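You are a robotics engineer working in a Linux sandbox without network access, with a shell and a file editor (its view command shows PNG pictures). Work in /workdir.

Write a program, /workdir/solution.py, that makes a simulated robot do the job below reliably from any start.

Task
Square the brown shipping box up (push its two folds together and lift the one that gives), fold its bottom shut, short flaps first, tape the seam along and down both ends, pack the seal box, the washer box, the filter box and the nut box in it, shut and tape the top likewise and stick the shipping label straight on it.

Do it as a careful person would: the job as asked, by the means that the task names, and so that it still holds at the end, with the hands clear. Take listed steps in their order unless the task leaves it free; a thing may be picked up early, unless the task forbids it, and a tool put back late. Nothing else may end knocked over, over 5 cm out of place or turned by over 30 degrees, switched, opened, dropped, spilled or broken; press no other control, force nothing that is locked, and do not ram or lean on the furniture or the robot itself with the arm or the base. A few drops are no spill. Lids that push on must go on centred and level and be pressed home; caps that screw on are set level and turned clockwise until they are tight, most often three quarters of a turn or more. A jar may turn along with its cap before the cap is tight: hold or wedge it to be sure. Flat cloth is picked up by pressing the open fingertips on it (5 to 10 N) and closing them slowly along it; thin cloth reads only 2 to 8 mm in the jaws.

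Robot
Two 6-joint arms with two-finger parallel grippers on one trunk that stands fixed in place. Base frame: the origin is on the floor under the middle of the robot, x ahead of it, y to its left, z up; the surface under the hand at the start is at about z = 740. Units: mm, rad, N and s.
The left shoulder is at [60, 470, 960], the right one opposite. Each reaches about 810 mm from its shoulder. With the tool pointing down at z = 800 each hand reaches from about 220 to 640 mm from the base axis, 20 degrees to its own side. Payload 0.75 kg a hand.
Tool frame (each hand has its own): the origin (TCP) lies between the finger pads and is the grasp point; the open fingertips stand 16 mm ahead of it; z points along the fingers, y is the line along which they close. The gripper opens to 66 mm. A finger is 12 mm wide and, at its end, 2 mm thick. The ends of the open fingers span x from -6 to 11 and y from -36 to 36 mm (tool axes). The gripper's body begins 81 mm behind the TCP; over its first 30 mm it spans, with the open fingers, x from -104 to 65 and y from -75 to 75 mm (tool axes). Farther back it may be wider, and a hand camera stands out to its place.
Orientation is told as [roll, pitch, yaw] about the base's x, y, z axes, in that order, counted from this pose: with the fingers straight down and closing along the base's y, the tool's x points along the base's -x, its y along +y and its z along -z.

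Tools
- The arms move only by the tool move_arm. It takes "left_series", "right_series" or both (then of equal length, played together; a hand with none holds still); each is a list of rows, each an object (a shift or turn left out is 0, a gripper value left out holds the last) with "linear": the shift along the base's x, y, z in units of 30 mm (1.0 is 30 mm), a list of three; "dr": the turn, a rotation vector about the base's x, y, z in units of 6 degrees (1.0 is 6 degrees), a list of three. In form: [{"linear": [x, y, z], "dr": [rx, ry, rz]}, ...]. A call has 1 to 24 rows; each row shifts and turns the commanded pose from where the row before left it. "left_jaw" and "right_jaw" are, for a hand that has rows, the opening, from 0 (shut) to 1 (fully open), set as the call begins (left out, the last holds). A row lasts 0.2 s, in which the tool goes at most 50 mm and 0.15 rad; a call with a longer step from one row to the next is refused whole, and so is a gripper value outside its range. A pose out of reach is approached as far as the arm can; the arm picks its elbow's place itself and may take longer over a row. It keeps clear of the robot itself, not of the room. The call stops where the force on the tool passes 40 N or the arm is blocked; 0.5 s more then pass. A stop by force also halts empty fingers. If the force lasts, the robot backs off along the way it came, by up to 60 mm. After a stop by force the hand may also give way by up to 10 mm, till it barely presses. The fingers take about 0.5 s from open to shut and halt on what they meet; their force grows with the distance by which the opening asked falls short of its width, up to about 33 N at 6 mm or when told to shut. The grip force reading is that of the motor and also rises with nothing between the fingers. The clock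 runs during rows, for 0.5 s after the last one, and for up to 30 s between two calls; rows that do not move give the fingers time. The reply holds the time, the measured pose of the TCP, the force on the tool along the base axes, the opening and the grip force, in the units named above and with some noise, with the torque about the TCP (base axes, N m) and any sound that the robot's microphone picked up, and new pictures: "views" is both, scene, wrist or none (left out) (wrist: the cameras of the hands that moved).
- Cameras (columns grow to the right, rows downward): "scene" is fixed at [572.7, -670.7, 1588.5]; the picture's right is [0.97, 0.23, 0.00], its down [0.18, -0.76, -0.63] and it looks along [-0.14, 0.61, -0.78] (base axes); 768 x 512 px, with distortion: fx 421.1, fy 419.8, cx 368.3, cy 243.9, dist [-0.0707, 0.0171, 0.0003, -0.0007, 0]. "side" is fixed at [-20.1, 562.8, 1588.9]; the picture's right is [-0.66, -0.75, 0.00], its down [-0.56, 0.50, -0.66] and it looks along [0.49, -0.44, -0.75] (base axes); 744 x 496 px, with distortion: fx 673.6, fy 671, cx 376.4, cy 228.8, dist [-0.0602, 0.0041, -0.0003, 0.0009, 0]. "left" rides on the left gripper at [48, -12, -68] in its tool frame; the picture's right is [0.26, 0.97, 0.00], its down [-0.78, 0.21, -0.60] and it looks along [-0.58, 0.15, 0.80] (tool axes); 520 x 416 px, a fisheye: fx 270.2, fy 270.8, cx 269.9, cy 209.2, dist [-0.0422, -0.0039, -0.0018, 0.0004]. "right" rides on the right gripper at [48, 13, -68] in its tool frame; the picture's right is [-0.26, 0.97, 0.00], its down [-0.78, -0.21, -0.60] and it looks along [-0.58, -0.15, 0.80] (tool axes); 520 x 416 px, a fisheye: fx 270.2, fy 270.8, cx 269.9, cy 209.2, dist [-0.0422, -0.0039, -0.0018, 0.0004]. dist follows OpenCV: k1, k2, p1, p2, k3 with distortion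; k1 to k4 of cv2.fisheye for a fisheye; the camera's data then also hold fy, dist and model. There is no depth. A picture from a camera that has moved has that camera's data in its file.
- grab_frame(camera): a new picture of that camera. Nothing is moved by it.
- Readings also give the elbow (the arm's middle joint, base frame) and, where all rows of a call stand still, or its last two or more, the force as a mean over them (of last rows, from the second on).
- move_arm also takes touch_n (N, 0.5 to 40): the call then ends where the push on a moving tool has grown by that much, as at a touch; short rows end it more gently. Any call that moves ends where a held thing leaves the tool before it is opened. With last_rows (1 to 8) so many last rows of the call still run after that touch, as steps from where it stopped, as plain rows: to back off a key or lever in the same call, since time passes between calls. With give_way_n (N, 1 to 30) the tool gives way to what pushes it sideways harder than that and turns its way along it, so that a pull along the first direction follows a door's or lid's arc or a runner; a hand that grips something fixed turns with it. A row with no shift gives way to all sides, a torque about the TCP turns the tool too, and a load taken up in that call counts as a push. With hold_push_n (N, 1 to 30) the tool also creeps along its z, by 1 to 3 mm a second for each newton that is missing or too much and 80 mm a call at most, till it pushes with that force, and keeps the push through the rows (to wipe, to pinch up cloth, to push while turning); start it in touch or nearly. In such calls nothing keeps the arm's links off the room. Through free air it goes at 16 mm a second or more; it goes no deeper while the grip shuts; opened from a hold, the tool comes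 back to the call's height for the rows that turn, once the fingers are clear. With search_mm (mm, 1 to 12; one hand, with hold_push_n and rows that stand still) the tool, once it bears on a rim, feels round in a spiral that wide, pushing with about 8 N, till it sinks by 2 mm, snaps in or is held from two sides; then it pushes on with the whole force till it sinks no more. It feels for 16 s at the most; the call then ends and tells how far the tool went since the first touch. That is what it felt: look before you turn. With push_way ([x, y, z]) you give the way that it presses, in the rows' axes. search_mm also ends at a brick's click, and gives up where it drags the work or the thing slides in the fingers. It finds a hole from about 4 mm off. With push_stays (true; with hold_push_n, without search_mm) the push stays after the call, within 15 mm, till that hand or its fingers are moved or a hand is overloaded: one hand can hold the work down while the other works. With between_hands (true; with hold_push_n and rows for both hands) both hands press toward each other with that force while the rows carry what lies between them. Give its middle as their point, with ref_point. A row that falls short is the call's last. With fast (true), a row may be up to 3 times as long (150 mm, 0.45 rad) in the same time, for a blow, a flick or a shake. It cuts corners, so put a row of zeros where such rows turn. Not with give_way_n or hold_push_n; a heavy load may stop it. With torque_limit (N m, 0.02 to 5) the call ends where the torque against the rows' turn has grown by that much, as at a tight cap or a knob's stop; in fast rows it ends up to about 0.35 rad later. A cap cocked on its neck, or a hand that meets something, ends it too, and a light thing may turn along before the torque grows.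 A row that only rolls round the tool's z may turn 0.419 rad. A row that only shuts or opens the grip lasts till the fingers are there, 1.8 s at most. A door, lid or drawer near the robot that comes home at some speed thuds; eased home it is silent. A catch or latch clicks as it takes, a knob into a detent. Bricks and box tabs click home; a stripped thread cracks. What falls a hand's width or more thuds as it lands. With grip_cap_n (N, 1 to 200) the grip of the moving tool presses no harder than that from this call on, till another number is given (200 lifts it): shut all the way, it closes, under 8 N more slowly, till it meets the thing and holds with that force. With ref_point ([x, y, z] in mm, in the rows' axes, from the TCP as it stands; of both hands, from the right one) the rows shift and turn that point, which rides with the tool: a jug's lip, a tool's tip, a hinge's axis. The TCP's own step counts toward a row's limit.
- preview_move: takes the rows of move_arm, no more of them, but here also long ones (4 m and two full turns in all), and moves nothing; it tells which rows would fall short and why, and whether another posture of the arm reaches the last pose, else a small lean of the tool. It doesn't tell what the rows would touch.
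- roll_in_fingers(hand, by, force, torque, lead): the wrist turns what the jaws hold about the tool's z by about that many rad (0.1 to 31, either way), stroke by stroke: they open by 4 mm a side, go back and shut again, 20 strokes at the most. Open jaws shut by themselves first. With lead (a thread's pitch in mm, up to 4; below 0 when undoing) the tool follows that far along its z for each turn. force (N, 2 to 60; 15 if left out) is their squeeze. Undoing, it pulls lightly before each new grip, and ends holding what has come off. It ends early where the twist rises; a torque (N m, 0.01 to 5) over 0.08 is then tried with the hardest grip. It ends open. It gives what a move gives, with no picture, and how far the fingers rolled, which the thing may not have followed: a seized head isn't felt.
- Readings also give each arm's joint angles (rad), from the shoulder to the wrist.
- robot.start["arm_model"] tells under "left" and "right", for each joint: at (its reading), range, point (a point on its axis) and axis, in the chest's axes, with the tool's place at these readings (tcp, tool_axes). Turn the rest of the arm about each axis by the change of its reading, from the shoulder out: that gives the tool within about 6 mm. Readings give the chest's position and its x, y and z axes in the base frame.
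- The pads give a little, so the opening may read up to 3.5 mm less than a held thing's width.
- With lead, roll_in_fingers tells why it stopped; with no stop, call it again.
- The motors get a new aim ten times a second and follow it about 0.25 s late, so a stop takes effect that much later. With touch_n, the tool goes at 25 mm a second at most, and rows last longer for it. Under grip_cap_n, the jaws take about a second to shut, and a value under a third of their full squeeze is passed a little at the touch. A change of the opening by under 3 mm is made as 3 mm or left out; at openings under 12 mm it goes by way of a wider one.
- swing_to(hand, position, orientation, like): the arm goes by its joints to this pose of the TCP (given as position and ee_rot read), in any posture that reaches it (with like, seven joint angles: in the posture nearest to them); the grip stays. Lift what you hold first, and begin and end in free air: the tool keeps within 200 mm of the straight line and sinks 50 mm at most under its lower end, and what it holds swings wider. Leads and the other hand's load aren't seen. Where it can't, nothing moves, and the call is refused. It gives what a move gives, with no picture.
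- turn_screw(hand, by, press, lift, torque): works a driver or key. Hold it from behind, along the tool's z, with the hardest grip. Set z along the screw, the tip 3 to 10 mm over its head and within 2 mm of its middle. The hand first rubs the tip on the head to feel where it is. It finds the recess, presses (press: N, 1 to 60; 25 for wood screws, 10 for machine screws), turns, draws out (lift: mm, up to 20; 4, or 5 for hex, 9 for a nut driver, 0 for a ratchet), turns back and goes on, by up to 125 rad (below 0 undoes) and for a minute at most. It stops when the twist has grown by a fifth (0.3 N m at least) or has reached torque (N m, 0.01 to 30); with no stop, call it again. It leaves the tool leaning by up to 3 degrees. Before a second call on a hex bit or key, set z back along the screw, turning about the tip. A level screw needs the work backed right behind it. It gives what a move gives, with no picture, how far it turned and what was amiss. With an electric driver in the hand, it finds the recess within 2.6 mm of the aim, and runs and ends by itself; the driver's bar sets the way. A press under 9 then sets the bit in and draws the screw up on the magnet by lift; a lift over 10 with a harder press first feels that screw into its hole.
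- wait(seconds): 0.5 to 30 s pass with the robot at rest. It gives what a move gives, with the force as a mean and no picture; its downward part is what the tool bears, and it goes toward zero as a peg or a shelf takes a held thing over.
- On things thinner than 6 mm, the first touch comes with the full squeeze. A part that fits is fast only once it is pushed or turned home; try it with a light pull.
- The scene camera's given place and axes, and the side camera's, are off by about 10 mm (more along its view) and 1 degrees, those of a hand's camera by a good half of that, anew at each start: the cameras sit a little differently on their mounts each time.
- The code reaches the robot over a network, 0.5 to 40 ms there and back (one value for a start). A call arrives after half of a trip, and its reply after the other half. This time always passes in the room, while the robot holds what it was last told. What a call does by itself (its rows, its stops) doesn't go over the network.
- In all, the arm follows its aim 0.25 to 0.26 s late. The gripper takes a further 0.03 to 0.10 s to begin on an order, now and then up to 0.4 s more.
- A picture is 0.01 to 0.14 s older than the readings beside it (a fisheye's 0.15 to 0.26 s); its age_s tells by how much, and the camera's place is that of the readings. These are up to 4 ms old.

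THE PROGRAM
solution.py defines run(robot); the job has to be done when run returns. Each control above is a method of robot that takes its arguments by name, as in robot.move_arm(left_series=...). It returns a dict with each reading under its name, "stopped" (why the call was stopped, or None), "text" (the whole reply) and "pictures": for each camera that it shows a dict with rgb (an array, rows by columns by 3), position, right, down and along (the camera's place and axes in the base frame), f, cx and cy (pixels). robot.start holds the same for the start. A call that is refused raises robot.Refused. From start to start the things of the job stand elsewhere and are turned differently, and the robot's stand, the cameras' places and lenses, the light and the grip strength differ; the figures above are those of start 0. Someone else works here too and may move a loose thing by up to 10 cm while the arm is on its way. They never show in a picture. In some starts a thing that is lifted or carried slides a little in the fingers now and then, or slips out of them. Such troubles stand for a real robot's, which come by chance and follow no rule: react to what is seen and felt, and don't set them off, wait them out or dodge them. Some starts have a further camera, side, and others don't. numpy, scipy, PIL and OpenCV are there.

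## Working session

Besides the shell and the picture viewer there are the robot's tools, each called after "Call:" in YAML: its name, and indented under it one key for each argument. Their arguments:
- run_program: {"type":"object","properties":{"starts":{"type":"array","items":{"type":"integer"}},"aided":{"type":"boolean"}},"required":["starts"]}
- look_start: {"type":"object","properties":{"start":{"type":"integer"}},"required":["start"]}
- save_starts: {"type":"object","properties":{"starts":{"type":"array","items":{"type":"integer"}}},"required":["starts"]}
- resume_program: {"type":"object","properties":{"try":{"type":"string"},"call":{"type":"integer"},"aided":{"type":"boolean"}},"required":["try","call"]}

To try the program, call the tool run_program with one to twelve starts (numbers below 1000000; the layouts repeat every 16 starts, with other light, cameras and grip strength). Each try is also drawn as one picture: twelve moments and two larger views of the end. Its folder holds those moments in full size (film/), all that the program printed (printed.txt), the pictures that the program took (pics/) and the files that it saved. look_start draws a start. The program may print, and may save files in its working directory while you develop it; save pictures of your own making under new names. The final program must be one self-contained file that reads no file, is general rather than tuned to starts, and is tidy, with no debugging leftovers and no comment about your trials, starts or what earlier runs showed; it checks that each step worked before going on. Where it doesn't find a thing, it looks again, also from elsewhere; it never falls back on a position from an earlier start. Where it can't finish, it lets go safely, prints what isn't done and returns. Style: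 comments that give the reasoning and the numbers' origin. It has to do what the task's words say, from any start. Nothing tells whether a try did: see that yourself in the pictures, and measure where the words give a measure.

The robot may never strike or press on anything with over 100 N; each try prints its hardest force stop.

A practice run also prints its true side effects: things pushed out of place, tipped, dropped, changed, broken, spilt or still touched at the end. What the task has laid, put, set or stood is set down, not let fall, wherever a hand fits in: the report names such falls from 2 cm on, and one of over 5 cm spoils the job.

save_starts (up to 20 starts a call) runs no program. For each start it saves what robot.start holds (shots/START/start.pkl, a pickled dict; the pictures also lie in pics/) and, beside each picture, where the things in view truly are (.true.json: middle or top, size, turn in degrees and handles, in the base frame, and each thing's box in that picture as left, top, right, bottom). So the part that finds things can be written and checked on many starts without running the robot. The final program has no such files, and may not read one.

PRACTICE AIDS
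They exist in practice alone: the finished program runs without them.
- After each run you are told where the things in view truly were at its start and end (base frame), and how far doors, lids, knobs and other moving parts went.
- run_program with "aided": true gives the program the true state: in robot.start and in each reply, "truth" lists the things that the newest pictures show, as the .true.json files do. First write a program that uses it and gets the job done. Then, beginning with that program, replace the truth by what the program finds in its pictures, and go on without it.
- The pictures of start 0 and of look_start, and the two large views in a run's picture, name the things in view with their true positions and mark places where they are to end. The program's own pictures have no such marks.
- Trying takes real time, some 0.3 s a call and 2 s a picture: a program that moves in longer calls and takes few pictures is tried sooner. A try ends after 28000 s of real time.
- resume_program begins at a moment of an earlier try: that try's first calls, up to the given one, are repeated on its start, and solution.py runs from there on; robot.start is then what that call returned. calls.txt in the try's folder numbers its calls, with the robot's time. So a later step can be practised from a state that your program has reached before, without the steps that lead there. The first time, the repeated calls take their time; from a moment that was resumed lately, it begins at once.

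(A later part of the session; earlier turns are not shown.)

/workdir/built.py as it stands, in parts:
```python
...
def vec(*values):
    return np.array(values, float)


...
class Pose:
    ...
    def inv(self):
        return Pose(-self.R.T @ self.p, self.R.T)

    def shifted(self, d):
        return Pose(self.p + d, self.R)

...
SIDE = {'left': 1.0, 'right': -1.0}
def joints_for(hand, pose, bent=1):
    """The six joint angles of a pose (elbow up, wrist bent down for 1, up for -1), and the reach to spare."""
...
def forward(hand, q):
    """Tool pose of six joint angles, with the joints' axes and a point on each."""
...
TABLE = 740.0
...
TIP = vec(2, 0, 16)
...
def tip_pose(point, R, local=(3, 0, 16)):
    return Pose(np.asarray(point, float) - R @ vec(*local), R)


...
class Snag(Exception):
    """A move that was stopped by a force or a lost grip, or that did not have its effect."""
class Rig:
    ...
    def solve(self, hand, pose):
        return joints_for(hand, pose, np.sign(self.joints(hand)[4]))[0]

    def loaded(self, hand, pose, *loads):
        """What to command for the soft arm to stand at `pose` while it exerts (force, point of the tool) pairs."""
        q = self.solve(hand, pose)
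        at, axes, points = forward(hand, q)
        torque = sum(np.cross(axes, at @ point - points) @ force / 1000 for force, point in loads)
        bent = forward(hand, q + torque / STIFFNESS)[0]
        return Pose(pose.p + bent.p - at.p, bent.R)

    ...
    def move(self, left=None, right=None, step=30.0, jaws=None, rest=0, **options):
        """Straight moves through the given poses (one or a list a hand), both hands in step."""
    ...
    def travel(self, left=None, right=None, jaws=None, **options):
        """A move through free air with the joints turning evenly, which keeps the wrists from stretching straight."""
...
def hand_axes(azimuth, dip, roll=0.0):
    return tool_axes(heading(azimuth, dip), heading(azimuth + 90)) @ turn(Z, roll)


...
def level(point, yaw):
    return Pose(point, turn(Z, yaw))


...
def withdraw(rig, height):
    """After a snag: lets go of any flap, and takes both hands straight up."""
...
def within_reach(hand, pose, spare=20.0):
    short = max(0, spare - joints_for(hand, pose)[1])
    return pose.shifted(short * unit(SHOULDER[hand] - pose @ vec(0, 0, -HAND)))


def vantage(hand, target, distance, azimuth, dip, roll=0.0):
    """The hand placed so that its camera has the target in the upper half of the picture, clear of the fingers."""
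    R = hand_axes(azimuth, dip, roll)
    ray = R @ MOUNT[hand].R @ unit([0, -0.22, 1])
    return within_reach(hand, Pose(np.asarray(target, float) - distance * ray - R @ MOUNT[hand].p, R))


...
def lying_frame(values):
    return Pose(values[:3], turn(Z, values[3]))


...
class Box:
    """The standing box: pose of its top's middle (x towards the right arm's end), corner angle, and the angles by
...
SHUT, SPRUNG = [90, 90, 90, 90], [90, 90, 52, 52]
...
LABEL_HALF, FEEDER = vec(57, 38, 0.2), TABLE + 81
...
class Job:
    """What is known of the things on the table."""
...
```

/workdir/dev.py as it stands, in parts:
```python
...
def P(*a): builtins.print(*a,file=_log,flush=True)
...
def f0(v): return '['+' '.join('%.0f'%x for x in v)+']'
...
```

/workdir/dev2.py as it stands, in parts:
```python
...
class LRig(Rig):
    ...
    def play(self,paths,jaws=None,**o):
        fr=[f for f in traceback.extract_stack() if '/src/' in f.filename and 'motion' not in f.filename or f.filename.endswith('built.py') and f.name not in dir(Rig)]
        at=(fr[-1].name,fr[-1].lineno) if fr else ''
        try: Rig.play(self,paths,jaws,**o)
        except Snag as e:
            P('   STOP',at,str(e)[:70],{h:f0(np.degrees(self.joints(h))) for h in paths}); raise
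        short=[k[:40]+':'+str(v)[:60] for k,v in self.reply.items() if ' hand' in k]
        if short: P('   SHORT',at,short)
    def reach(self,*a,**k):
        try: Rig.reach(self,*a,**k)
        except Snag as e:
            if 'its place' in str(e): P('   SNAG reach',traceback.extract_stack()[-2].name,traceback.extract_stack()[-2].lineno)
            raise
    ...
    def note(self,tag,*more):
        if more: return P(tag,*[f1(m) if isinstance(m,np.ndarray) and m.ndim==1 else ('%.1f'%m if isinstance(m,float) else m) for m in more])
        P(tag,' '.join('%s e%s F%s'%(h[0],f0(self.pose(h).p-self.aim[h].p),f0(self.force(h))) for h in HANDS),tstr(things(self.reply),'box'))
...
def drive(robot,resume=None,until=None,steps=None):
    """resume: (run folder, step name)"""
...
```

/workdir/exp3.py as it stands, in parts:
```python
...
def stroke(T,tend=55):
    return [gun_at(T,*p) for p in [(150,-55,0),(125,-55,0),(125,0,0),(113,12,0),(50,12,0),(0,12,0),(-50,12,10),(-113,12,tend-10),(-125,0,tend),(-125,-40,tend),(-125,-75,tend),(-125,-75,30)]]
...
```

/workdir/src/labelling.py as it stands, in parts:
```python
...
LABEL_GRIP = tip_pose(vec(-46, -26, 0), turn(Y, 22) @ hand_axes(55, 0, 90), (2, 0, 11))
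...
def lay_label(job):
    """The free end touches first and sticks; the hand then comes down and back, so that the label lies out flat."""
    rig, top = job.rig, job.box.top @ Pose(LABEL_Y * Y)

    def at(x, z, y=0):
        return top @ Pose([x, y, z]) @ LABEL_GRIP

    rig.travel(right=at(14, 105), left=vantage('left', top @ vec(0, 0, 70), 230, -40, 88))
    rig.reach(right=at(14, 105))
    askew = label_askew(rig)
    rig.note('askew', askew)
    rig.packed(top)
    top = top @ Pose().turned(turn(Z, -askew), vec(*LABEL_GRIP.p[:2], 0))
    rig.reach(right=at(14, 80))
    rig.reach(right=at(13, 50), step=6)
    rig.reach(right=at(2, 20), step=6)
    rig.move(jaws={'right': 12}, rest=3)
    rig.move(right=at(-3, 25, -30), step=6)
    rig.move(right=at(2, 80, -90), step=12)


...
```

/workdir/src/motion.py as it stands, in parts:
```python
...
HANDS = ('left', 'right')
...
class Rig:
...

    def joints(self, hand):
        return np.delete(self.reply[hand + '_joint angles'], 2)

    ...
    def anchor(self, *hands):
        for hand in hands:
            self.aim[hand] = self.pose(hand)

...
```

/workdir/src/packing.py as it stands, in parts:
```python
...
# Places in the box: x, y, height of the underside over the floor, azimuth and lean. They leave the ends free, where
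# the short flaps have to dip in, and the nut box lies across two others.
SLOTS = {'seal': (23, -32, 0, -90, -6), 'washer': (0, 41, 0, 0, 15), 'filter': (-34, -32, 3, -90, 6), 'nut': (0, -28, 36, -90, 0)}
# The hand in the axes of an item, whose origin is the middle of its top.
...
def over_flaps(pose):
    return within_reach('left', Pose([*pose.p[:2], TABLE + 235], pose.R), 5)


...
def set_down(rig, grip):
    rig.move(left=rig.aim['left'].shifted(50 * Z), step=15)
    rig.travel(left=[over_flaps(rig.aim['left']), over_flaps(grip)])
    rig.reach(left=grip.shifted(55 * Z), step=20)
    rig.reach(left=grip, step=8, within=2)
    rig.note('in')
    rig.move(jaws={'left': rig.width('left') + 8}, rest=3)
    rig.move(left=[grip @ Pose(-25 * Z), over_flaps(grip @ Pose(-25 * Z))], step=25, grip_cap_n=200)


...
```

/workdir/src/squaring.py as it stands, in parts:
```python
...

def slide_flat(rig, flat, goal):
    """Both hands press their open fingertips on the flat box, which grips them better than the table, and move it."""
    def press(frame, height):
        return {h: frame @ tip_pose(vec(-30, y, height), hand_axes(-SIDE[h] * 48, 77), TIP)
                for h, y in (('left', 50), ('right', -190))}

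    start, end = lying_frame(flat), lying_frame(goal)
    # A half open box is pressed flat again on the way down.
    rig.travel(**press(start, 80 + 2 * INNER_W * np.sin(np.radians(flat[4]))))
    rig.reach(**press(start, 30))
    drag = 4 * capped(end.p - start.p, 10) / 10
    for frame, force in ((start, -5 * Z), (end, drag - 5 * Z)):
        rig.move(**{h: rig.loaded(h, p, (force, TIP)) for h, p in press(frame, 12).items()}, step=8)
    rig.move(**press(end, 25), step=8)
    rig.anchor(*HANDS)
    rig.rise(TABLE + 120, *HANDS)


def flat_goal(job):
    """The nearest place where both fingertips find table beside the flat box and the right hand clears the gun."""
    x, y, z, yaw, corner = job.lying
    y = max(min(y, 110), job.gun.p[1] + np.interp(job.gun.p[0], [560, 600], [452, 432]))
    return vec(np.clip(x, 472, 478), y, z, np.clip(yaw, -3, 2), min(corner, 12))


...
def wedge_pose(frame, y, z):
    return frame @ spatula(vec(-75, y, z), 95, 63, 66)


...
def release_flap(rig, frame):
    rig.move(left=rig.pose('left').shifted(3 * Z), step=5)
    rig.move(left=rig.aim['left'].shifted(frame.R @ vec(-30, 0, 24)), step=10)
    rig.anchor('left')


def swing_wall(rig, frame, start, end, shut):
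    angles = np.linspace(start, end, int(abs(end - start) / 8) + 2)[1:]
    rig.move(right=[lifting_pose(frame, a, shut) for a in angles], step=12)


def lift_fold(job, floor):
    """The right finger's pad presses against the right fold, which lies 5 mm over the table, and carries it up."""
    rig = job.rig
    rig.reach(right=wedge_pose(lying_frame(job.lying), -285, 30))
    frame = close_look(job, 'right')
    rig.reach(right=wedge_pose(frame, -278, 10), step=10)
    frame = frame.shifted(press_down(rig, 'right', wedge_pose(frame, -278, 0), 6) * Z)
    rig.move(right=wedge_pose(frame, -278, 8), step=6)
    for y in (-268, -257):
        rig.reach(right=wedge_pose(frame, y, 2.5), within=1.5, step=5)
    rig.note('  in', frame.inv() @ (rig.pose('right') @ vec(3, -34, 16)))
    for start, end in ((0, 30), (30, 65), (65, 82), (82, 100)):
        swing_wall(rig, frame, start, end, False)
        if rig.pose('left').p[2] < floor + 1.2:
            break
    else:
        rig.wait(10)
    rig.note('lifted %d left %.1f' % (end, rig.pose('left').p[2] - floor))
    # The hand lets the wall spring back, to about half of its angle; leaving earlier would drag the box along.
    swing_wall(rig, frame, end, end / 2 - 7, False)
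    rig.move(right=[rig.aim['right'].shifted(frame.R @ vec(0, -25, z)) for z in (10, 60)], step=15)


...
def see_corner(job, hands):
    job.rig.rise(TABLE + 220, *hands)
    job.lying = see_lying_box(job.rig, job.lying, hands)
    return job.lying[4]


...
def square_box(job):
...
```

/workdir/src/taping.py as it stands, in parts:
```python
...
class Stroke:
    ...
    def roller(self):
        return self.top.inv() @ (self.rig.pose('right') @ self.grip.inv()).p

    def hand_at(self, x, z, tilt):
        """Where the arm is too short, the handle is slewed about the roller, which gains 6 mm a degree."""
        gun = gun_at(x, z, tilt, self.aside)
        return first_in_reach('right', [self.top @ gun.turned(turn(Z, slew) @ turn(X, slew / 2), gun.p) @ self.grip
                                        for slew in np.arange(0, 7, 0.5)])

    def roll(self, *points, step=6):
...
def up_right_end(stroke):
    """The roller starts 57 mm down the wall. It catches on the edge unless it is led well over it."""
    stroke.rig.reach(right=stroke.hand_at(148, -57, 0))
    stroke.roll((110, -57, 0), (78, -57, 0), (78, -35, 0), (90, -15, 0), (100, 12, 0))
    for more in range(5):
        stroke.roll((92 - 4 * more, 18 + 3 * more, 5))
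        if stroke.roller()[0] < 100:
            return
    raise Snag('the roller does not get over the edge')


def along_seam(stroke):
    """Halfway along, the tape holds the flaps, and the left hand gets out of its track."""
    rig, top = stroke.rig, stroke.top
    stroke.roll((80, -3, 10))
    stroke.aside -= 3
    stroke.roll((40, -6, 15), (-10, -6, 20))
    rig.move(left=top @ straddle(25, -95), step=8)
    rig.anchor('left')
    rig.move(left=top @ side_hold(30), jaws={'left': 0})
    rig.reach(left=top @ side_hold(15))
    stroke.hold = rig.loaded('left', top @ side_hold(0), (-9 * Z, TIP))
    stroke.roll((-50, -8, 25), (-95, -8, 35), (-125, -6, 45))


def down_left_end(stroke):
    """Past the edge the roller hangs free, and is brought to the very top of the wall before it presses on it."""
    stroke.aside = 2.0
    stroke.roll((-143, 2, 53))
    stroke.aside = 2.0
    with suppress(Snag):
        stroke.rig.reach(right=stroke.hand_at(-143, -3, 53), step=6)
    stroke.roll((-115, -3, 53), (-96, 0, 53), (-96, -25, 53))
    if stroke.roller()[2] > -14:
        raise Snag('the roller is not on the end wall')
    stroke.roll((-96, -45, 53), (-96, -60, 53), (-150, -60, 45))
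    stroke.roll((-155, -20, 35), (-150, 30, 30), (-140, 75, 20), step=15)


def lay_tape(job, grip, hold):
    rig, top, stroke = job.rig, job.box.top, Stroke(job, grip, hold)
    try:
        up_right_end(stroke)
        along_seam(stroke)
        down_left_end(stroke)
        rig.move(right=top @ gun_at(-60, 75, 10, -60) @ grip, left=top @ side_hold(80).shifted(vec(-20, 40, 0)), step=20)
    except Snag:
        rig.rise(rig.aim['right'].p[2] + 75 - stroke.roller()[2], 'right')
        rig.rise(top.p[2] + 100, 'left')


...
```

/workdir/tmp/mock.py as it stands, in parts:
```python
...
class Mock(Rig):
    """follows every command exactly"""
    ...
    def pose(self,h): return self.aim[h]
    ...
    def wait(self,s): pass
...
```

```bash
cd /workdir; python3 - <<'E'
import re
def sub(f,a,b):
    s=open(f).read(); assert s.count(a)==1,(f,a,s.count(a)); open(f,'w').write(s.replace(a,b))
f='src/taping.py'
sub(f,'''    """The roller starts 57 mm down the wall. It catches on the edge unless it is led well over it."""
    stroke.rig.reach(right=stroke.hand_at(148, -57, 0))
    stroke.roll((110, -57, 0), (78, -57, 0), (78, -35, 0), (90, -15, 0), (100, 12, 0))''',
'''    """The roller starts 57 mm down the wall. The tape takes under 2 to 3 N, and the arm gives 8 mm a newton this way,
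    so the roller is sent deep into the box. It catches on the edge unless it is led well over it."""
    stroke.rig.reach(right=stroke.hand_at(148, -57, 0))
    stroke.roll((110, -57, 0), (78, -57, 0), (76, -35, 0), (78, -10, 0), (100, 12, 0))''')
sub(f,'''    stroke.roll((-50, -8, 25), (-95, -8, 35), (-125, -6, 45))''',
'''    # The more the gun leans, the more the tape's drag lifts the roller.
    stroke.roll((-50, -11, 25), (-95, -16, 32), (-125, -15, 42))''')
s=open(f).read(); a=s.index('def down_left_end'); b=s.index('def lay_tape')
s=s[:a]+'''def down_left_end(stroke):
    """Past the edge the roller hangs free, and is brought to the very top of the wall before it presses on it. The gun
    leans far enough to keep its blade off the wall, and cuts the tape as it is drawn off and stood up again."""
    stroke.aside = 2.0
    stroke.roll((-143, 2, 59))
    stroke.aside = 2.0
    with suppress(Snag):
        stroke.rig.reach(right=stroke.hand_at(-143, -3, 59), step=6)
    stroke.roll((-115, -3, 59), (-96, 1, 59))
    if stroke.roller()[2] > 5:
        raise Snag('the roller is not on the end wall')
    for z in (2, -25, -52):
        # The handle twists in the fingers by more or less, so the press is reckoned from where the hand has got to.
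        stroke.roll((min(stroke.roller()[0] + 32, -72), z, 59))
    stroke.roll((-150, -55, 45))
    stroke.roll((-155, -20, 35), (-150, 30, 30), (-140, 75, 20), step=15)


'''+s[b:]
open(f,'w').write(s)

f='src/packing.py'
sub(f,"""# the short flaps have to dip in, and the nut box lies across two others.
SLOTS = {'seal': (23, -32, 0, -90, -6), 'washer': (0, 41, 0, 0, 15), 'filter': (-34, -32, 3, -90, 6), 'nut': (0, -28, 36, -90, 0)}""",
"""# the short flaps have to dip in, and 16 mm for a finger between the seal and filter boxes, across which the nut box lies.
SLOTS = {'seal': (26, -32, 0, -90, -6), 'washer': (0, 41, 0, 0, 15), 'filter': (-41, -32, 2, -90, 6), 'nut': (3, -28, 36, -90, 0)}""")
sub(f,"""    rig.move(left=rig.aim['left'].shifted(50 * Z), step=15)
    rig.travel(left=[over_flaps(rig.aim['left']), over_flaps(grip)])
    rig.reach(left=grip.shifted(55 * Z), step=20)
    rig.reach(left=grip, step=8, within=2)
""","""    rig.move(left=within_reach('left', rig.aim['left'].shifted(50 * Z), 10), step=15)
    rig.travel(left=[over_flaps(rig.aim['left']), over_flaps(grip)])
    rig.reach(left=grip.shifted(55 * Z), step=20)
    rig.reach(left=grip.shifted(10 * Z), step=8, within=2)
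    # The last centimetre is not made good from the readings, which would only press the item on the floor.
    rig.move(left=grip, step=5)
""")

f='src/labelling.py'
sub(f,"""    rig.travel(right=at(14, 105), left=vantage('left', top @ vec(0, 0, 70), 230, -40, 88))
""","""    # The wrist has to roll over on the way, which tips the hand down; the label must stay above the feeder meanwhile.
    first, last = (rig.solve('right', pose) for pose in (rig.aim['right'], at(14, 105)))
    way = [forward('right', first + (last - first) * s)[0] for s in (0.15, 0.3, 0.5, 0.7, 0.85)]
    rig.travel(right=[Pose([*pose.p[:2], FEEDER + 170], pose.R) for pose in way] + [at(14, 105)],
               left=vantage('left', top @ vec(0, 0, 70), 230, -40, 88))
""")

f='src/squaring.py'
sub(f,'''def lift_fold(job, floor):''','''def strip_off(rig, frame, angle):
    """A box that has got away from the left fingertip may hang on the right one, caught between two flaps. It is laid
    down again and held flat while that finger is drawn out."""
    release_flap(rig, frame)
    swing_wall(rig, frame, angle, 4, False)
    rig.move(left=rig.aim['left'].shifted(150 * Z))
    rig.travel(left=flat_press(frame, 150)['left'], jaws={'left': 66})
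    rig.move(left=rig.loaded('left', flat_press(frame, 12)['left'], (-8 * Z, TIP)), step=12)
    rig.move(right=[wedge_pose(frame, -295, 12), wedge_pose(frame, -295, 80)], step=12)
    rig.move(left=flat_press(frame, 100)['left'])


def lift_fold(job, floor):''')
sub(f,'''        if rig.pose('left').p[2] < floor + 1.2:
            break
    else:
        rig.wait(10)
''','''        if rig.pose('left').p[2] < floor + 1.2:
            strip_off(rig, frame, end)
            raise Snag('the box has got away from the left fingertip')
    rig.wait(10)
''')
sub(f,'''def slide_flat(rig, flat, goal):
    """Both hands press their open fingertips on the flat box, which grips them better than the table, and move it."""
    def press(frame, height):
        return {h: frame @ tip_pose(vec(-30, y, height), hand_axes(-SIDE[h] * 48, 77), TIP)
                for h, y in (('left', 50), ('right', -190))}

''','''def flat_press(frame, height):
    return {h: frame @ tip_pose(vec(-30, y, height), hand_axes(-SIDE[h] * 48, 77), TIP) for h, y in (('left', 50), ('right', -190))}


def slide_flat(rig, flat, goal):
    """Both hands press their open fingertips on the flat box, which grips them better than the table, and move it."""
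''')
s=open(f).read(); a=s.index('def slide_flat'); b=s.index('def flat_goal')
s=s[:a]+s[a:b].replace('press(start','flat_press(start').replace('press(frame','flat_press(frame').replace('press(end','flat_press(end')+s[b:]
open(f,'w').write(s)

f='dev2.py'
sub(f,"""        try: Rig.play(self,paths,jaws,**o)
""","""        if traceback.extract_stack()[-2].name=='travel':
            for h,p in paths.items():
                z=[q.p[2] for q in p]; lo=min(self.aim[h].p[2],z[-1])
                if min(z)<lo-25 and min(z)<1000: P('   DIP',at,h,'%.0f under %.0f at'%(lo-min(z),lo),f0(p[int(np.argmin(z))].p))
        try: Rig.play(self,paths,jaws,**o)
""")
E
sed -n '/^def flat_press/,/^def flat_goal/p' src/squaring.py; grep -h "^lifted" runs/08[3-9]*/log.txt runs/09*/log.txt runs/10*/log.txt | awk '{print $2, ($4<1.2?"lost":"ok")}' | sort | uniq -c; cat tmp/mock.py; cat tmp/driver.py
```

```text
def flat_press(frame, height):
    return {h: frame @ tip_pose(vec(-30, y, height), hand_axes(-SIDE[h] * 48, 77), TIP) for h, y in (('left', 50), ('right', -190))}


def slide_flat(rig, flat, goal):
    """Both hands press their open fingertips on the flat box, which grips them better than the table, and move it."""
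    start, end = lying_frame(flat), lying_frame(goal)
    # A half open box is pressed flat again on the way down.
    rig.travel(**flat_press(start, 80 + 2 * INNER_W * np.sin(np.radians(flat[4]))))
    rig.reach(**flat_press(start, 30))
    drag = 4 * capped(end.p - start.p, 10) / 10
    for frame, force in ((start, -5 * Z), (end, drag - 5 * Z)):
        rig.move(**{h: rig.loaded(h, p, (force, TIP)) for h, p in flat_press(frame, 12).items()}, step=8)
    rig.move(**flat_press(end, 25), step=8)
    rig.anchor(*HANDS)
    rig.rise(TABLE + 120, *HANDS)


def flat_goal(job):
      2 100 lost
     51 100 ok
      1 20 lost
      1 82 lost
from dev2 import *
import main
from main import *
class Mock(Rig):
    """follows every command exactly"""
    def __init__(self):
        self.offsets={h:np.zeros(6) for h in HANDS}; self.lead={h:np.zeros(6) for h in HANDS}; self.mount=dict(MOUNT)
        self.aim={h:Pose([320,400*SIDE[h],1100],hand_axes(-20*SIDE[h],75)) for h in HANDS}; self.w={'left':66,'right':22}; self.reply={'left_grip_force':30,'right_grip_force':30}; self.worst=999
    def pose(self,h): return self.aim[h]
    def width(self,h): return self.w[h]
    def joints(self,h): return joints_for(h,self.aim[h])[0]
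    def play(self,paths,jaws=None,**o):
        for h,p in paths.items():
            self.worst=min(self.worst,min(joints_for(h,x)[1] for x in p)); self.aim[h]=p[-1]
    def wait(self,s): pass
    def note(self,*a): pass
    def gunlog(self,T,G): print(f0(T.inv()@(self.aim['right']@G.inv()).p),'%.0f'%joints_for('right',self.aim['right'])[1],end='; ')
if __name__=='__main__':
    job=Job(Mock()); job.box=Box(level([381,-26,917.4],-35.7),90,SHUT,0)
    G=Pose([-196,33.7,-2],tool_axes(heading(0,37.5),-Y)); job.rig.aim['right']=job.box.top@gun_at(160,-20,0)@G
    hold=job.rig.aim['left']=job.box.top@straddle(-20)
    lay_tape(job,G,hold); print(job.rig.worst)
import sys
sys.path.insert(0,'/workdir')
from dev2 import *
def run(robot):
    drive(robot)
```

```bash
cd /workdir; python3 - <<'E'
f='src/squaring.py'; s=open(f).read()
s=s.replace("""    rig.note('lifted %d left %.1f' % (end, rig.pose('left').p[2] - floor))
""","").replace("swing_wall(rig, frame, end, end / 2 - 7, False)","swing_wall(rig, frame, 100, 43, False)")
open(f,'w').write(s)
E
sed -n '/^def lift_fold/,/^def overfold/p' src/squaring.py
cat > tmp/lab.py <<'E'
import sys
sys.path.insert(0,'/workdir'); sys.path.insert(0,'/workdir/tmp')
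from mock import *
import labelling
class M(Mock):
    def play(self,paths,jaws=None,**o):
        if 'right' in paths and len(paths['right'])>12:
            P_=paths['right']; Q=np.degrees([joints_for('right',x)[0] for x in P_])
            tips=np.array([(x@LABEL_GRIP.inv())@vec(35,y,-65) for x in P_ for y in(-38,38)])
            print(len(P_),'rows; tip z min %.0f'%tips[:,2].min(),'spare %.0f'%min(joints_for('right',x)[1] for x in P_),'q',f0(Q.min(0)),f0(Q.max(0)),'dq',f0(np.abs(np.diff(Q,axis=0)).max(0)))
        Mock.play(self,paths,jaws,**o)
labelling.label_askew=lambda rig:0
M.packed=lambda s,t:None
for lab in (level([447,-451,821],1),level([480,-600,821],-5),level([400,-380,821],5),level([400,-600,821],12),level([500,-400,821],-12)):
    job=Job(M()); job.box=Box(level([399.9,21.5,843.9],-29.6),90,SHUT,0); job.rig.aim['right']=(lab@LABEL_GRIP).shifted(vec(-20,0,134))
    lay_label(job)
E
./py tmp/lab.py; ./py tmp/mock.py
cat > solution.py <<'E'
import sys
sys.path.insert(0,'/workdir')
from dev2 import *
def run(robot):
    drive(robot,resume=('097_start167','tape1'),until='turn_over')
E
```

```text
def lift_fold(job, floor):
    """The right finger's pad presses against the right fold, which lies 5 mm over the table, and carries it up."""
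    rig = job.rig
    rig.reach(right=wedge_pose(lying_frame(job.lying), -285, 30))
    frame = close_look(job, 'right')
    rig.reach(right=wedge_pose(frame, -278, 10), step=10)
    frame = frame.shifted(press_down(rig, 'right', wedge_pose(frame, -278, 0), 6) * Z)
    rig.move(right=wedge_pose(frame, -278, 8), step=6)
    for y in (-268, -257):
        rig.reach(right=wedge_pose(frame, y, 2.5), within=1.5, step=5)
    rig.note('  in', frame.inv() @ (rig.pose('right') @ vec(3, -34, 16)))
    for start, end in ((0, 30), (30, 65), (65, 82), (82, 100)):
        swing_wall(rig, frame, start, end, False)
        if rig.pose('left').p[2] < floor + 1.2:
            strip_off(rig, frame, end)
            raise Snag('the box has got away from the left fingertip')
    rig.wait(10)
    # The hand lets the wall spring back, to about half of its angle; leaving earlier would drag the box along.
    swing_wall(rig, frame, 100, 43, False)
    rig.move(right=[rig.aim['right'].shifted(frame.R @ vec(0, -25, z)) for z in (10, 60)], step=15)


def overfold(job, depth):
49 rows; tip z min 855 spare 222 q [-38 -5 113 -116 52 -116] [74 22 134 72 103 -33] dq [2 2 1 5 2 3]
50 rows; tip z min 853 spare 178 q [-52 7 101 -116 52 -113] [74 22 115 66 106 -29] dq [3 2 1 4 2 3]
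48 rows; tip z min 857 spare 231 q [-32 -12 115 -116 52 -118] [74 22 147 74 102 -34] dq [2 2 2 6 2 3]
49 rows; tip z min 858 spare 168 q [-56 11 99 -116 52 -112] [74 25 115 49 114 -35] dq [3 2 1 4 2 3]
52 rows; tip z min 852 spare 223 q [-21 -10 113 -116 52 -120] [74 22 142 98 95 -29] dq [2 2 1 5 2 4]
[110 -0 -57] 87; [78 1 -57] 94; [76 1 -35] 83; [78 2 -10] 69; [100 2 12] 51; [92 2 18] 54; [80 2 -3] 73; [40 -1 -6] 82; [-10 0 -6] 76; [-50 1 -11] 66; [-95 1 -16] 44; [-125 2 -15] 15; [-143 2 2] 11; [-115 2 -3] 12; [-96 2 1] 13; [-72 2 2] 21; [-72 2 -25] 29; [-72 2 -52] 35; [-150 2 -55] 11; [-155 2 -20] 11; [-150 2 30] 11; [-140 2 75] 11; 10.526386528435637
```

```bash
cd /workdir; sed -i 's/FEEDER + 170/FEEDER + 195/' src/labelling.py; ./py tmp/lab.py
```

```text
50 rows; tip z min 879 spare 209 q [-38 -6 109 -116 52 -122] [74 22 134 72 107 -29] dq [2 2 2 5 2 4]
51 rows; tip z min 877 spare 166 q [-52 6 98 -116 52 -118] [74 22 115 66 110 -26] dq [3 2 1 5 2 4]
48 rows; tip z min 881 spare 225 q [-32 -15 113 -116 52 -123] [74 22 146 74 107 -30] dq [2 2 2 6 3 4]
49 rows; tip z min 882 spare 158 q [-56 9 96 -116 52 -117] [74 25 115 50 118 -34] dq [3 2 1 4 2 3]
53 rows; tip z min 876 spare 210 q [-21 -11 110 -116 52 -125] [74 22 142 98 100 -24] dq [2 2 2 6 3 4]
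```

Call:
resume_program:
  try: "097_start167"
  call: 208
  aided: true

```text
start 167: the program ran to its end; ended at 391 s after 57 calls; force stops 0; side effects: ct gun is still touched; picture: runs/104_start167/film.png
truly, at the start (base frame, mm): brown shipping box middle [420.0, 195.0, 742.0], turned -105.0 degrees; seal box middle [434.0, 447.0, 764.0], turned 92.0 degrees; brown shipping box inside top [377.0, 206.0, 818.0], turned -105.0 degrees; washer box middle [334.0, 447.0, 766.0], turned 87.0 degrees; filter box middle [434.0, 577.0, 763.0], turned 89.0 degrees; nut box middle [334.0, 577.0, 765.0], turned 93.0 degrees; shipping label middle [459.0, -371.0, 821.0], turned -88.0 degrees; brown shipping box back bottom flap middle [296.0, 73.0, 751.0], turned to 0.0 degrees (shut 90.0, open 0.0); brown shipping box back wall middle [381.0, 50.0, 751.0], turned to 178.0 degrees (shut 90.0, open 0.0); brown shipping box back top flap middle [467.0, 27.0, 751.0], turned to 0.0 degrees (shut 90.0, open 0.0); brown shipping box front bottom flap middle [334.0, 218.0, 742.0], turned to 0.0 degrees (shut 90.0, open 0.0); brown shipping box left bottom flap middle [347.0, 251.0, 748.0], turned to 0.0 degrees (shut 90.0, open 0.0); brown shipping box left wall middle [429.0, 229.0, 748.0], turned to 2.0 degrees (shut 90.0, open 0.0); brown shipping box front top flap middle [506.0, 172.0, 742.0], turned to 0.0 degrees (shut 90.0, open 0.0); red tape gun middle [415.0, -237.0, 775.0], turned 2.0 degrees; order board middle [384.0, 507.0, 743.0], turned 0.0 degrees
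truly, at the end (base frame, mm): brown shipping box middle [330.0, -77.0, 866.0], turned -35.0 degrees; seal box middle [434.0, 447.0, 764.0], turned 92.0 degrees; brown shipping box inside top [374.0, -14.0, 911.0], turned -35.0 degrees; washer box middle [334.0, 447.0, 766.0], turned 87.0 degrees; filter box middle [434.0, 577.0, 763.0], turned 89.0 degrees; nut box middle [334.0, 577.0, 765.0], turned 93.0 degrees; shipping label middle [459.0, -371.0, 821.0], turned -88.0 degrees; red tape gun middle [478.0, -217.0, 1114.0], turned 158.0 degrees; brown shipping box left bottom flap middle [315.0, 25.0, 913.0], turned to 90.0 degrees (shut 90.0, open 0.0); brown shipping box back bottom flap middle [401.0, 14.0, 917.0], turned to 90.3 degrees (shut 90.0, open 0.0); brown shipping box back wall middle [423.0, 45.0, 866.0], turned to 92.6 degrees (shut 90.0, open 0.0); brown shipping box left wall middle [285.0, 48.0, 866.0], turned to 87.4 degrees (shut 90.0, open 0.0); brown shipping box front bottom flap middle [352.0, -46.0, 917.0], turned to 90.3 degrees (shut 90.0, open 0.0); brown shipping box right bottom flap middle [438.0, -57.0, 913.0], turned to 90.0 degrees (shut 90.0, open 0.0); brown shipping box left top flap middle [285.0, 48.0, 782.0], turned to 0.0 degrees (shut 90.0, open 0.0); brown shipping box back top flap middle [422.0, 44.0, 778.0], turned to 1.6 degrees (shut 90.0, open 0.0)
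truly, parts that move: brown shipping box back bottom flap turns from 90 (shut) to 0 (open) degrees: 0 at the start, 0 to 90.3 on the way, 90.3 at the end; brown shipping box back wall turns from 90 (shut) to 0 (open) degrees: 178 at the start, 92.5 to 178 on the way, 92.6 at the end; brown shipping box back top flap turns from 90 (shut) to 0 (open) degrees: 0 at the start, -1.3 to 1.6 on the way, 1.6 at the end; brown shipping box front bottom flap turns from 90 (shut) to 0 (open) degrees: 0 at the start, 0 to 90.3 on the way, 90.3 at the end; brown shipping box left bottom flap turns from 90 (shut) to 0 (open) degrees: 0 at the start, 0 to 90 on the way, 90 at the end; brown shipping box left wall turns from 90 (shut) to 0 (open) degrees: 2 at the start, 2 to 87.5 on the way, 87.4 at the end; brown shipping box front top flap turns from 90 (shut) to 0 (open) degrees: 0 at the start, 0 to 3.1 on the way, 1.7 at the end; brown shipping box right bottom flap turns from 90 (shut) to 0 (open) degrees: 90 at the start, 90 to 90.1 on the way, 90 at the end
```

```bash
cd /workdir; cut -c1-170 runs/104_start167/log.txt
```

```text
=== tape1 t301 n1
held l e[3 -7 29] F[-2 -0 25] r e[2 5 5] F[-3 -2 -4] [328 -83 866] y-35.0 t90 c88 bb=90 fb=90 lb=90 rb=90 ft=3
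  see#1 the box q0.92 n163 [2 -1 -0 1 0 -0 93 81 84 86 86] | [328 -83 866] y-35.0 t90 c88 bb=90 fb=90 lb=90 rb=90 ft=3
   top [381.2 -26.3 917.5] -35.8
  see#2 the tape gun q0.77 n63 [1 2 0 0 0 0] | 
  see#3 the tape gun q0.62 n42 [0 2 0 0 0 -0] | [415 -237 775] y2.0 t0
  see#4 the grip q0.56 n64 [0 -0 -2 1 3 1] | 
   seen grip [-190.2 33.7 -0.5] delta 49.0 twist -1.0
   grip p [-188.5 40.7 2.9] delta 49.2 twist -0.1 w 21.6
   tk c[110 0 -57]      m[128 -4 -54]     t[126 -5 -55]      box[-7 -1] dl49 w21.6 tilt0 F[9 11 -4] 
   tk c[78 3 -57]       m[114 -2 -53]     t[125 -2 -57]      box[-7 -1] dl49 w22.5 tilt6 F[11 10 -3] 
   tk c[76 4 -35]       m[113 -0 -33]     t[126 -0 -36]      box[-7 -1] dl49 w22.5 tilt7 F[7 1 -10] rip
   tk c[78 5 -10]       m[112 1 -8]       t[127 2 -12]       box[-7 -1] dl49 w22.7 tilt7 F[5 0 -10] rip
   tk c[100 6 12]       m[102 6 21]       t[103 10 18]       box[-7 -1] dl48 w21.6 tilt1 F[-5 -9 -9] 
   tk c[92 4 18]        m[94 6 21]        t[93 8 18]         box[-7 -1] dl49 w21.6 tilt5 F[3 12 0] 
   tk c[80 2 -3]        m[86 7 14]        t[86 9 11]         box[-7 -1] dl49 w21.6 tilt11 F[3 9 4] rip
   tk c[40 -3 -6]       m[48 3 15]        t[49 6 11]         box[-7 -1] dl48 w21.6 tilt17 F[1 9 3] rip
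   tk c[-10 -3 -6]      m[1 3 15]         t[1 7 11]          box[-7 -1] dl48 w21.6 tilt22 F[3 -7 -3] rip
   tk c[-50 -4 -11]     m[-39 5 16]       t[-40 6 11]        box[-8 -2] dl48 w21.6 tilt27 F[5 -6 0] rip
   tk c[-95 -5 -16]     m[-81 6 14]       t[-76 2 11]        box[-8 -2] dl50 w21.6 tilt36 F[6 -6 3] rip, rip, rip
   tk c[-125 -7 -15]    m[-112 3 14]      t[-107 0 11]       box[-8 -2] dl49 w21.6 tilt46 F[8 -7 1] rip
   tk c[-143 2 2]       m[-142 6 10]      t[-140 3 5]        box[-8 -2] dl49 w21.6 tilt60 F[13 -12 -6] 
   tk c[-115 2 -3]      m[-126 2 -12]     t[-126 -4 -20]     box[-8 -2] dl50 w21.6 tilt57 F[-16 12 -4] 
   tk c[-96 2 1]        m[-119 0 -8]      t[-126 -5 -23]     box[-7 -1] dl49 w22.3 tilt54 F[-15 11 -5] rip
   tk c[-87 3 2]        m[-112 1 -8]      t[-125 -9 -28]     box[-7 -1] dl51 w23.1 tilt52 F[-17 11 -5] 
   tk c[-80 3 -25]      m[-106 -0 -35]    t[-126 -15 -60]    box[-6 -1] dl53 w23.7 tilt49 F[-13 7 -4] rip
   tk c[-74 4 -52]      m[-104 -0 -57]    t[-126 -16 -82]    box[-5 -0] dl53 w23.9 tilt48 F[-8 1 -0] 
   tk c[-150 5 -55]     m[-148 3 -55]     t[-165 -5 -72]     box[-5 -0] dl51 w22.9 tilt39 F[10 -10 -5] 
   tk c[-155 5 -20]     m[-152 -0 -31]    t[-162 -0 -43]     box[-5 -0] dl48 w22.1 tilt33 F[-4 3 -8] 
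   tk c[-150 6 30]      m[-151 4 27]      t[-164 6 16]       box[-5 -0] dl48 w22.1 tilt27 F[-6 8 -4] 
   tk c[-140 5 75]      m[-139 6 71]      t[-152 8 62]     S box[-5 -0] dl48 w22.1 tilt17 F[-1 2 -8] snap
Traceback (most recent call last):
  File "/workdir/dev2.py", line 98, in drive
    s(job)
    ~^^^^^
  File "/workdir/src/taping.py", line 272, in tape_seam
    run_tape(job)
    ~~~~~~~~^^^^^
  File "/workdir/src/taping.py", line 265, in run_tape
    return_gun(job, grip)
    ~~~~~~~~~~^^^^^^^^^^^
  File "/workdir/src/taping.py", line 195, in return_gun
    rig, job.gun = job.rig, job.home.shifted(np.clip(555 - job.home.p[0], 0, 15) * X)
                            ^^^^^^^^^^^^^^^^
AttributeError: 'NoneType' object has no attribute 'shifted'
```

```bash
cd /workdir; python3 - <<'E'
def sub(f,a,b):
    s=open(f).read(); assert s.count(a)==1,(f,a,s.count(a)); open(f,'w').write(s.replace(a,b))
f='src/taping.py'
s=open(f).read(); a=s.index("    stroke.roll((-115, -3, 59), (-96, 1, 59))"); b=s.index("    stroke.roll((-150, -55, 45))")
s=s[:a]+'''    stroke.roll((-115, -3, 59))
    # Pressing this way twists the handle in the fingers, so it is no harder than it takes to hear the tape come off.
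    for x in (-95, -87, -79, -71):
        stroke.roll((x, 1, 59))
        if stroke.roller()[2] > 9:
            raise Snag('the roller is not on the end wall')
        stroke.roll((x + 2, -22, 59))
        if stroke.rig.heard('rip'):
            break
    stroke.roll((x + 5, -48, 59))
'''+s[b:].replace("(-150, -55, 45)","(-150, -50, 45)")
open(f,'w').write(s)
sub('src/motion.py','''    def joints(self, hand):
''','''    def heard(self, sound):
        return any(line.startswith('heard') and sound in line for line in self.reply['text'].splitlines())

    def joints(self, hand):
''')
E
cat > solution.py <<'E'
import sys
sys.path.insert(0,'/workdir')
from dev2 import *
from squaring import *
def exp(job):
    rig=job.rig; rig.anchor(*HANDS); job.lying=vec(477.8,66.5,740,-3.2,2)
    frame=lying_frame(vec(487,61,740,-5,2)); rig.note('begin')
    strip_off(rig,frame,82); rig.note('stripped'); rig.robot.grab_frame(camera='scene')
    withdraw(rig,TABLE+220); P(see_corner(job,HANDS)); square_box(job)
def run(robot):
    drive(robot,resume=('102_start192','square_box'),steps=[('square_box',exp)],until='end')
E
```

```text
(no output)
```

Call:
resume_program:
  try: "102_start192"
  call: 81
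  aided: true

```text
start 192: the program ran to its end; ended at 239 s after 93 calls; force stops 0; side effects: none; picture: runs/105_start192/film.png
truly, at the start (base frame, mm): brown shipping box middle [438.0, 69.0, 742.0], turned -101.0 degrees; seal box middle [442.0, 400.0, 764.0], turned -44.0 degrees; brown shipping box inside top [394.0, 78.0, 818.0], turned -101.0 degrees; washer box middle [513.0, 470.0, 766.0], turned -49.0 degrees; filter box middle [533.0, 307.0, 763.0], turned -47.0 degrees; nut box middle [604.0, 377.0, 765.0], turned -43.0 degrees; shipping label middle [439.0, -465.0, 821.0], turned -94.0 degrees; brown shipping box back bottom flap middle [321.0, -60.0, 751.0], turned to 0.0 degrees (shut 90.0, open 0.0); brown shipping box back wall middle [408.0, -78.0, 751.0], turned to 178.0 degrees (shut 90.0, open 0.0); brown shipping box front bottom flap middle [351.0, 87.0, 742.0], turned to 0.0 degrees (shut 90.0, open 0.0); brown shipping box left bottom flap middle [362.0, 120.0, 748.0], turned to 0.0 degrees (shut 90.0, open 0.0); brown shipping box left wall middle [445.0, 103.0, 748.0], turned to 2.0 degrees (shut 90.0, open 0.0); brown shipping box back top flap middle [495.0, -96.0, 751.0], turned to 0.0 degrees (shut 90.0, open 0.0); order board middle [519.0, 392.0, 743.0], turned -136.0 degrees; brown shipping box front top flap middle [525.0, 51.0, 742.0], turned to 0.0 degrees (shut 90.0, open 0.0); brown shipping box left top flap middle [528.0, 87.0, 748.0], turned to 0.0 degrees (shut 90.0, open 0.0)
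truly, at the end (base frame, mm): brown shipping box middle [480.0, 66.0, 742.0], turned -92.0 degrees; seal box middle [442.0, 400.0, 764.0], turned -43.0 degrees; brown shipping box inside top [435.0, 68.0, 819.0], turned -92.0 degrees; washer box middle [513.0, 471.0, 766.0], turned -48.0 degrees; filter box middle [533.0, 308.0, 763.0], turned -46.0 degrees; nut box middle [604.0, 378.0, 765.0], turned -43.0 degrees; shipping label middle [439.0, -465.0, 821.0], turned -94.0 degrees; brown shipping box back bottom flap middle [391.0, 76.0, 897.0], turned to -1.8 degrees (shut 90.0, open 0.0); brown shipping box back wall middle [480.0, 73.0, 895.0], turned to 87.5 degrees (shut 90.0, open 0.0); brown shipping box left bottom flap middle [399.0, 184.0, 819.0], turned to 0.3 degrees (shut 90.0, open 0.0); brown shipping box left wall middle [483.0, 182.0, 819.0], turned to 92.5 degrees (shut 90.0, open 0.0); brown shipping box right bottom flap middle [392.0, -43.0, 819.0], turned to -5.5 degrees (shut 90.0, open 0.0); brown shipping box back top flap middle [569.0, 70.0, 896.0], turned to -1.0 degrees (shut 90.0, open 0.0); brown shipping box right wall middle [477.0, -42.0, 819.0], turned to 92.5 degrees (shut 90.0, open 0.0); brown shipping box left top flap middle [568.0, 180.0, 818.0], turned to -1.1 degrees (shut 90.0, open 0.0); brown shipping box front bottom flap middle [391.0, 69.0, 742.0], turned to -0.1 degrees (shut 90.0, open 0.0)
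truly, parts that move: brown shipping box back bottom flap turns from 90 (shut) to 0 (open) degrees: 0 at the start, -12.3 to 0.9 on the way, -1.8 at the end; brown shipping box back wall turns from 90 (shut) to 0 (open) degrees: 178 at the start, 45 to 178 on the way, 87.5 at the end; brown shipping box front bottom flap turns from 90 (shut) to 0 (open) degrees: 0 at the start, -1.6 to 0.1 on the way, -0.1 at the end; brown shipping box left bottom flap turns from 90 (shut) to 0 (open) degrees: 0 at the start, 0 to 0.9 on the way, 0.3 at the end; brown shipping box left wall turns from 90 (shut) to 0 (open) degrees: 2 at the start, 2 to 135 on the way, 92.5 at the end; brown shipping box back top flap turns from 90 (shut) to 0 (open) degrees: 0 at the start, -1.3 to 0 on the way, -1 at the end; brown shipping box front top flap turns from 90 (shut) to 0 (open) degrees: 0 at the start, 0 to 4.1 on the way, 1.3 at the end; brown shipping box left top flap turns from 90 (shut) to 0 (open) degrees: 0 at the start, -3.7 to 0 on the way, -1.1 at the end
```

```bash
cd /workdir; cut -c1-170 runs/105_start192/log.txt; grep -h "STOP" runs/102*/log.txt | cut -c1-200
```

```text
=== square_box t87 n1
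begin l e[0 0 0] F[-0 2 8] r e[0 0 0] F[-8 -9 1] [496 111 745] y-92.0 t2 c62 
stripped l e[-1 -6 -4] F[-0 0 -4] r e[1 7 1] F[1 -0 -5] [462 63 743] y-96.0 t1 c3 bb=-2
  see#1 the lying box q0.88 n192 [469 58 740 -6 3] | [462 63 743] y-96.0 t1 c3 bb=-2 rb=-4
3.0143893419909378
  see#2 the lying box q0.95 n214 [469 58 740 -6 3] | [462 63 743] y-96.0 t1 c3 bb=-2 rb=-4
flat [469.0 58.0 740.0 -6.2 3.1] [472.0 58.7 740.0 -3.0 3.1]
  see#3 the lying box q0.97 n173 [474 60 740 -3 2] | [466 66 743] y-92.0 t1 c2 rb=-3
flat [473.7 60.4 740.0 -2.6 2.0] [473.7 60.4 740.0 -2.6 2.0]
  see#4 the lying box left q0.80 n41 [473 64 740 -3 2] | [] yNone tNone c2 rb=-3
  rest [-118.8 -22.3 3.0]
  see#5 the lying box right q0.78 n101 [482 57 744 -4 2] | [] yNone tNone c4 bb=-2 fb=-2 rb=-2
  in [-75.5 -257.0 2.6]
  see#6 the lying box q0.69 n49 [479 46 740 -3 57] | [] yNone tNone c54 bb=-2 rb=-5
  see#7 the lying box q0.73 n93 [486 55 740 -3 55] | [] yNone tNone c54 bb=-2 rb=-5
deep l e[6 -6 11] F[-0 1 10] r e[7 -4 -3] F[-8 -11 6] [] yNone tNone c135 bb=-2 rb=-5
  see#8 the lying box q0.81 n73 [489 60 740 -2 95] | [480 66 742] y-92.0 t0 c92 bb=-2 rb=-6
  see#9 the lying box q0.77 n123 [486 61 740 -2 95] | [480 66 742] y-92.0 t0 c92 bb=-2 rb=-6
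=== end t239 n93
   STOP ('lay_label', 72) stopped in row 16 (right hand): the held thing left the tool; the comm {'left': '[59 37 38 -1 103 17]', 'right': '[54 21 118 -81 58 -98]'}
   STOP ('take_label', 31) stopped in row 2 (right hand): the force on the tool passed its limit  {'right': '[-25 44 100 58 100 -39]'}
   STOP ('take_label', 31) stopped in row 2 (right hand): the force on the tool passed its limit  {'right': '[-26 44 99 58 100 -40]'}
   STOP ('take_label', 31) stopped in row 2 (right hand): the force on the tool passed its limit  {'right': '[-28 41 107 61 95 -43]'}
   STOP ('carry', 44) stopped in row 4 (right hand): the force on the tool passed its limit  {'left': '[28 43 86 74 70 10]', 'right': '[45 29 136 149 66 -12]'}
   STOP ('carry', 44) stopped in row 3 (right hand): the force on the tool passed its limit  {'left': '[28 40 93 79 65 7]', 'right': '[40 29 134 138 67 -9]'}
   STOP ('quarter_turn', 56) stopped in row 2 (right hand): the force on the tool passed its limit  {'left': '[28 44 85 72 73 10]', 'right': '[44 28 138 147 64 -16]'}
   STOP ('carry', 44) stopped in row 1 (right hand): the force on the tool passed its limit  {'left': '[28 46 81 71 75 12]', 'right': '[46 28 138 152 64 -17]'}
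   STOP ('set_down', 79) stopped in row 5 (left hand): the arm was blocked (hand on something o {'left': '[53 39 74 -20 61 34]'}
   STOP ('set_down', 82) stopped in row 1 (left hand): the force on the tool passed its limit a {'left': '[53 49 64 19 66 -74]'}
```

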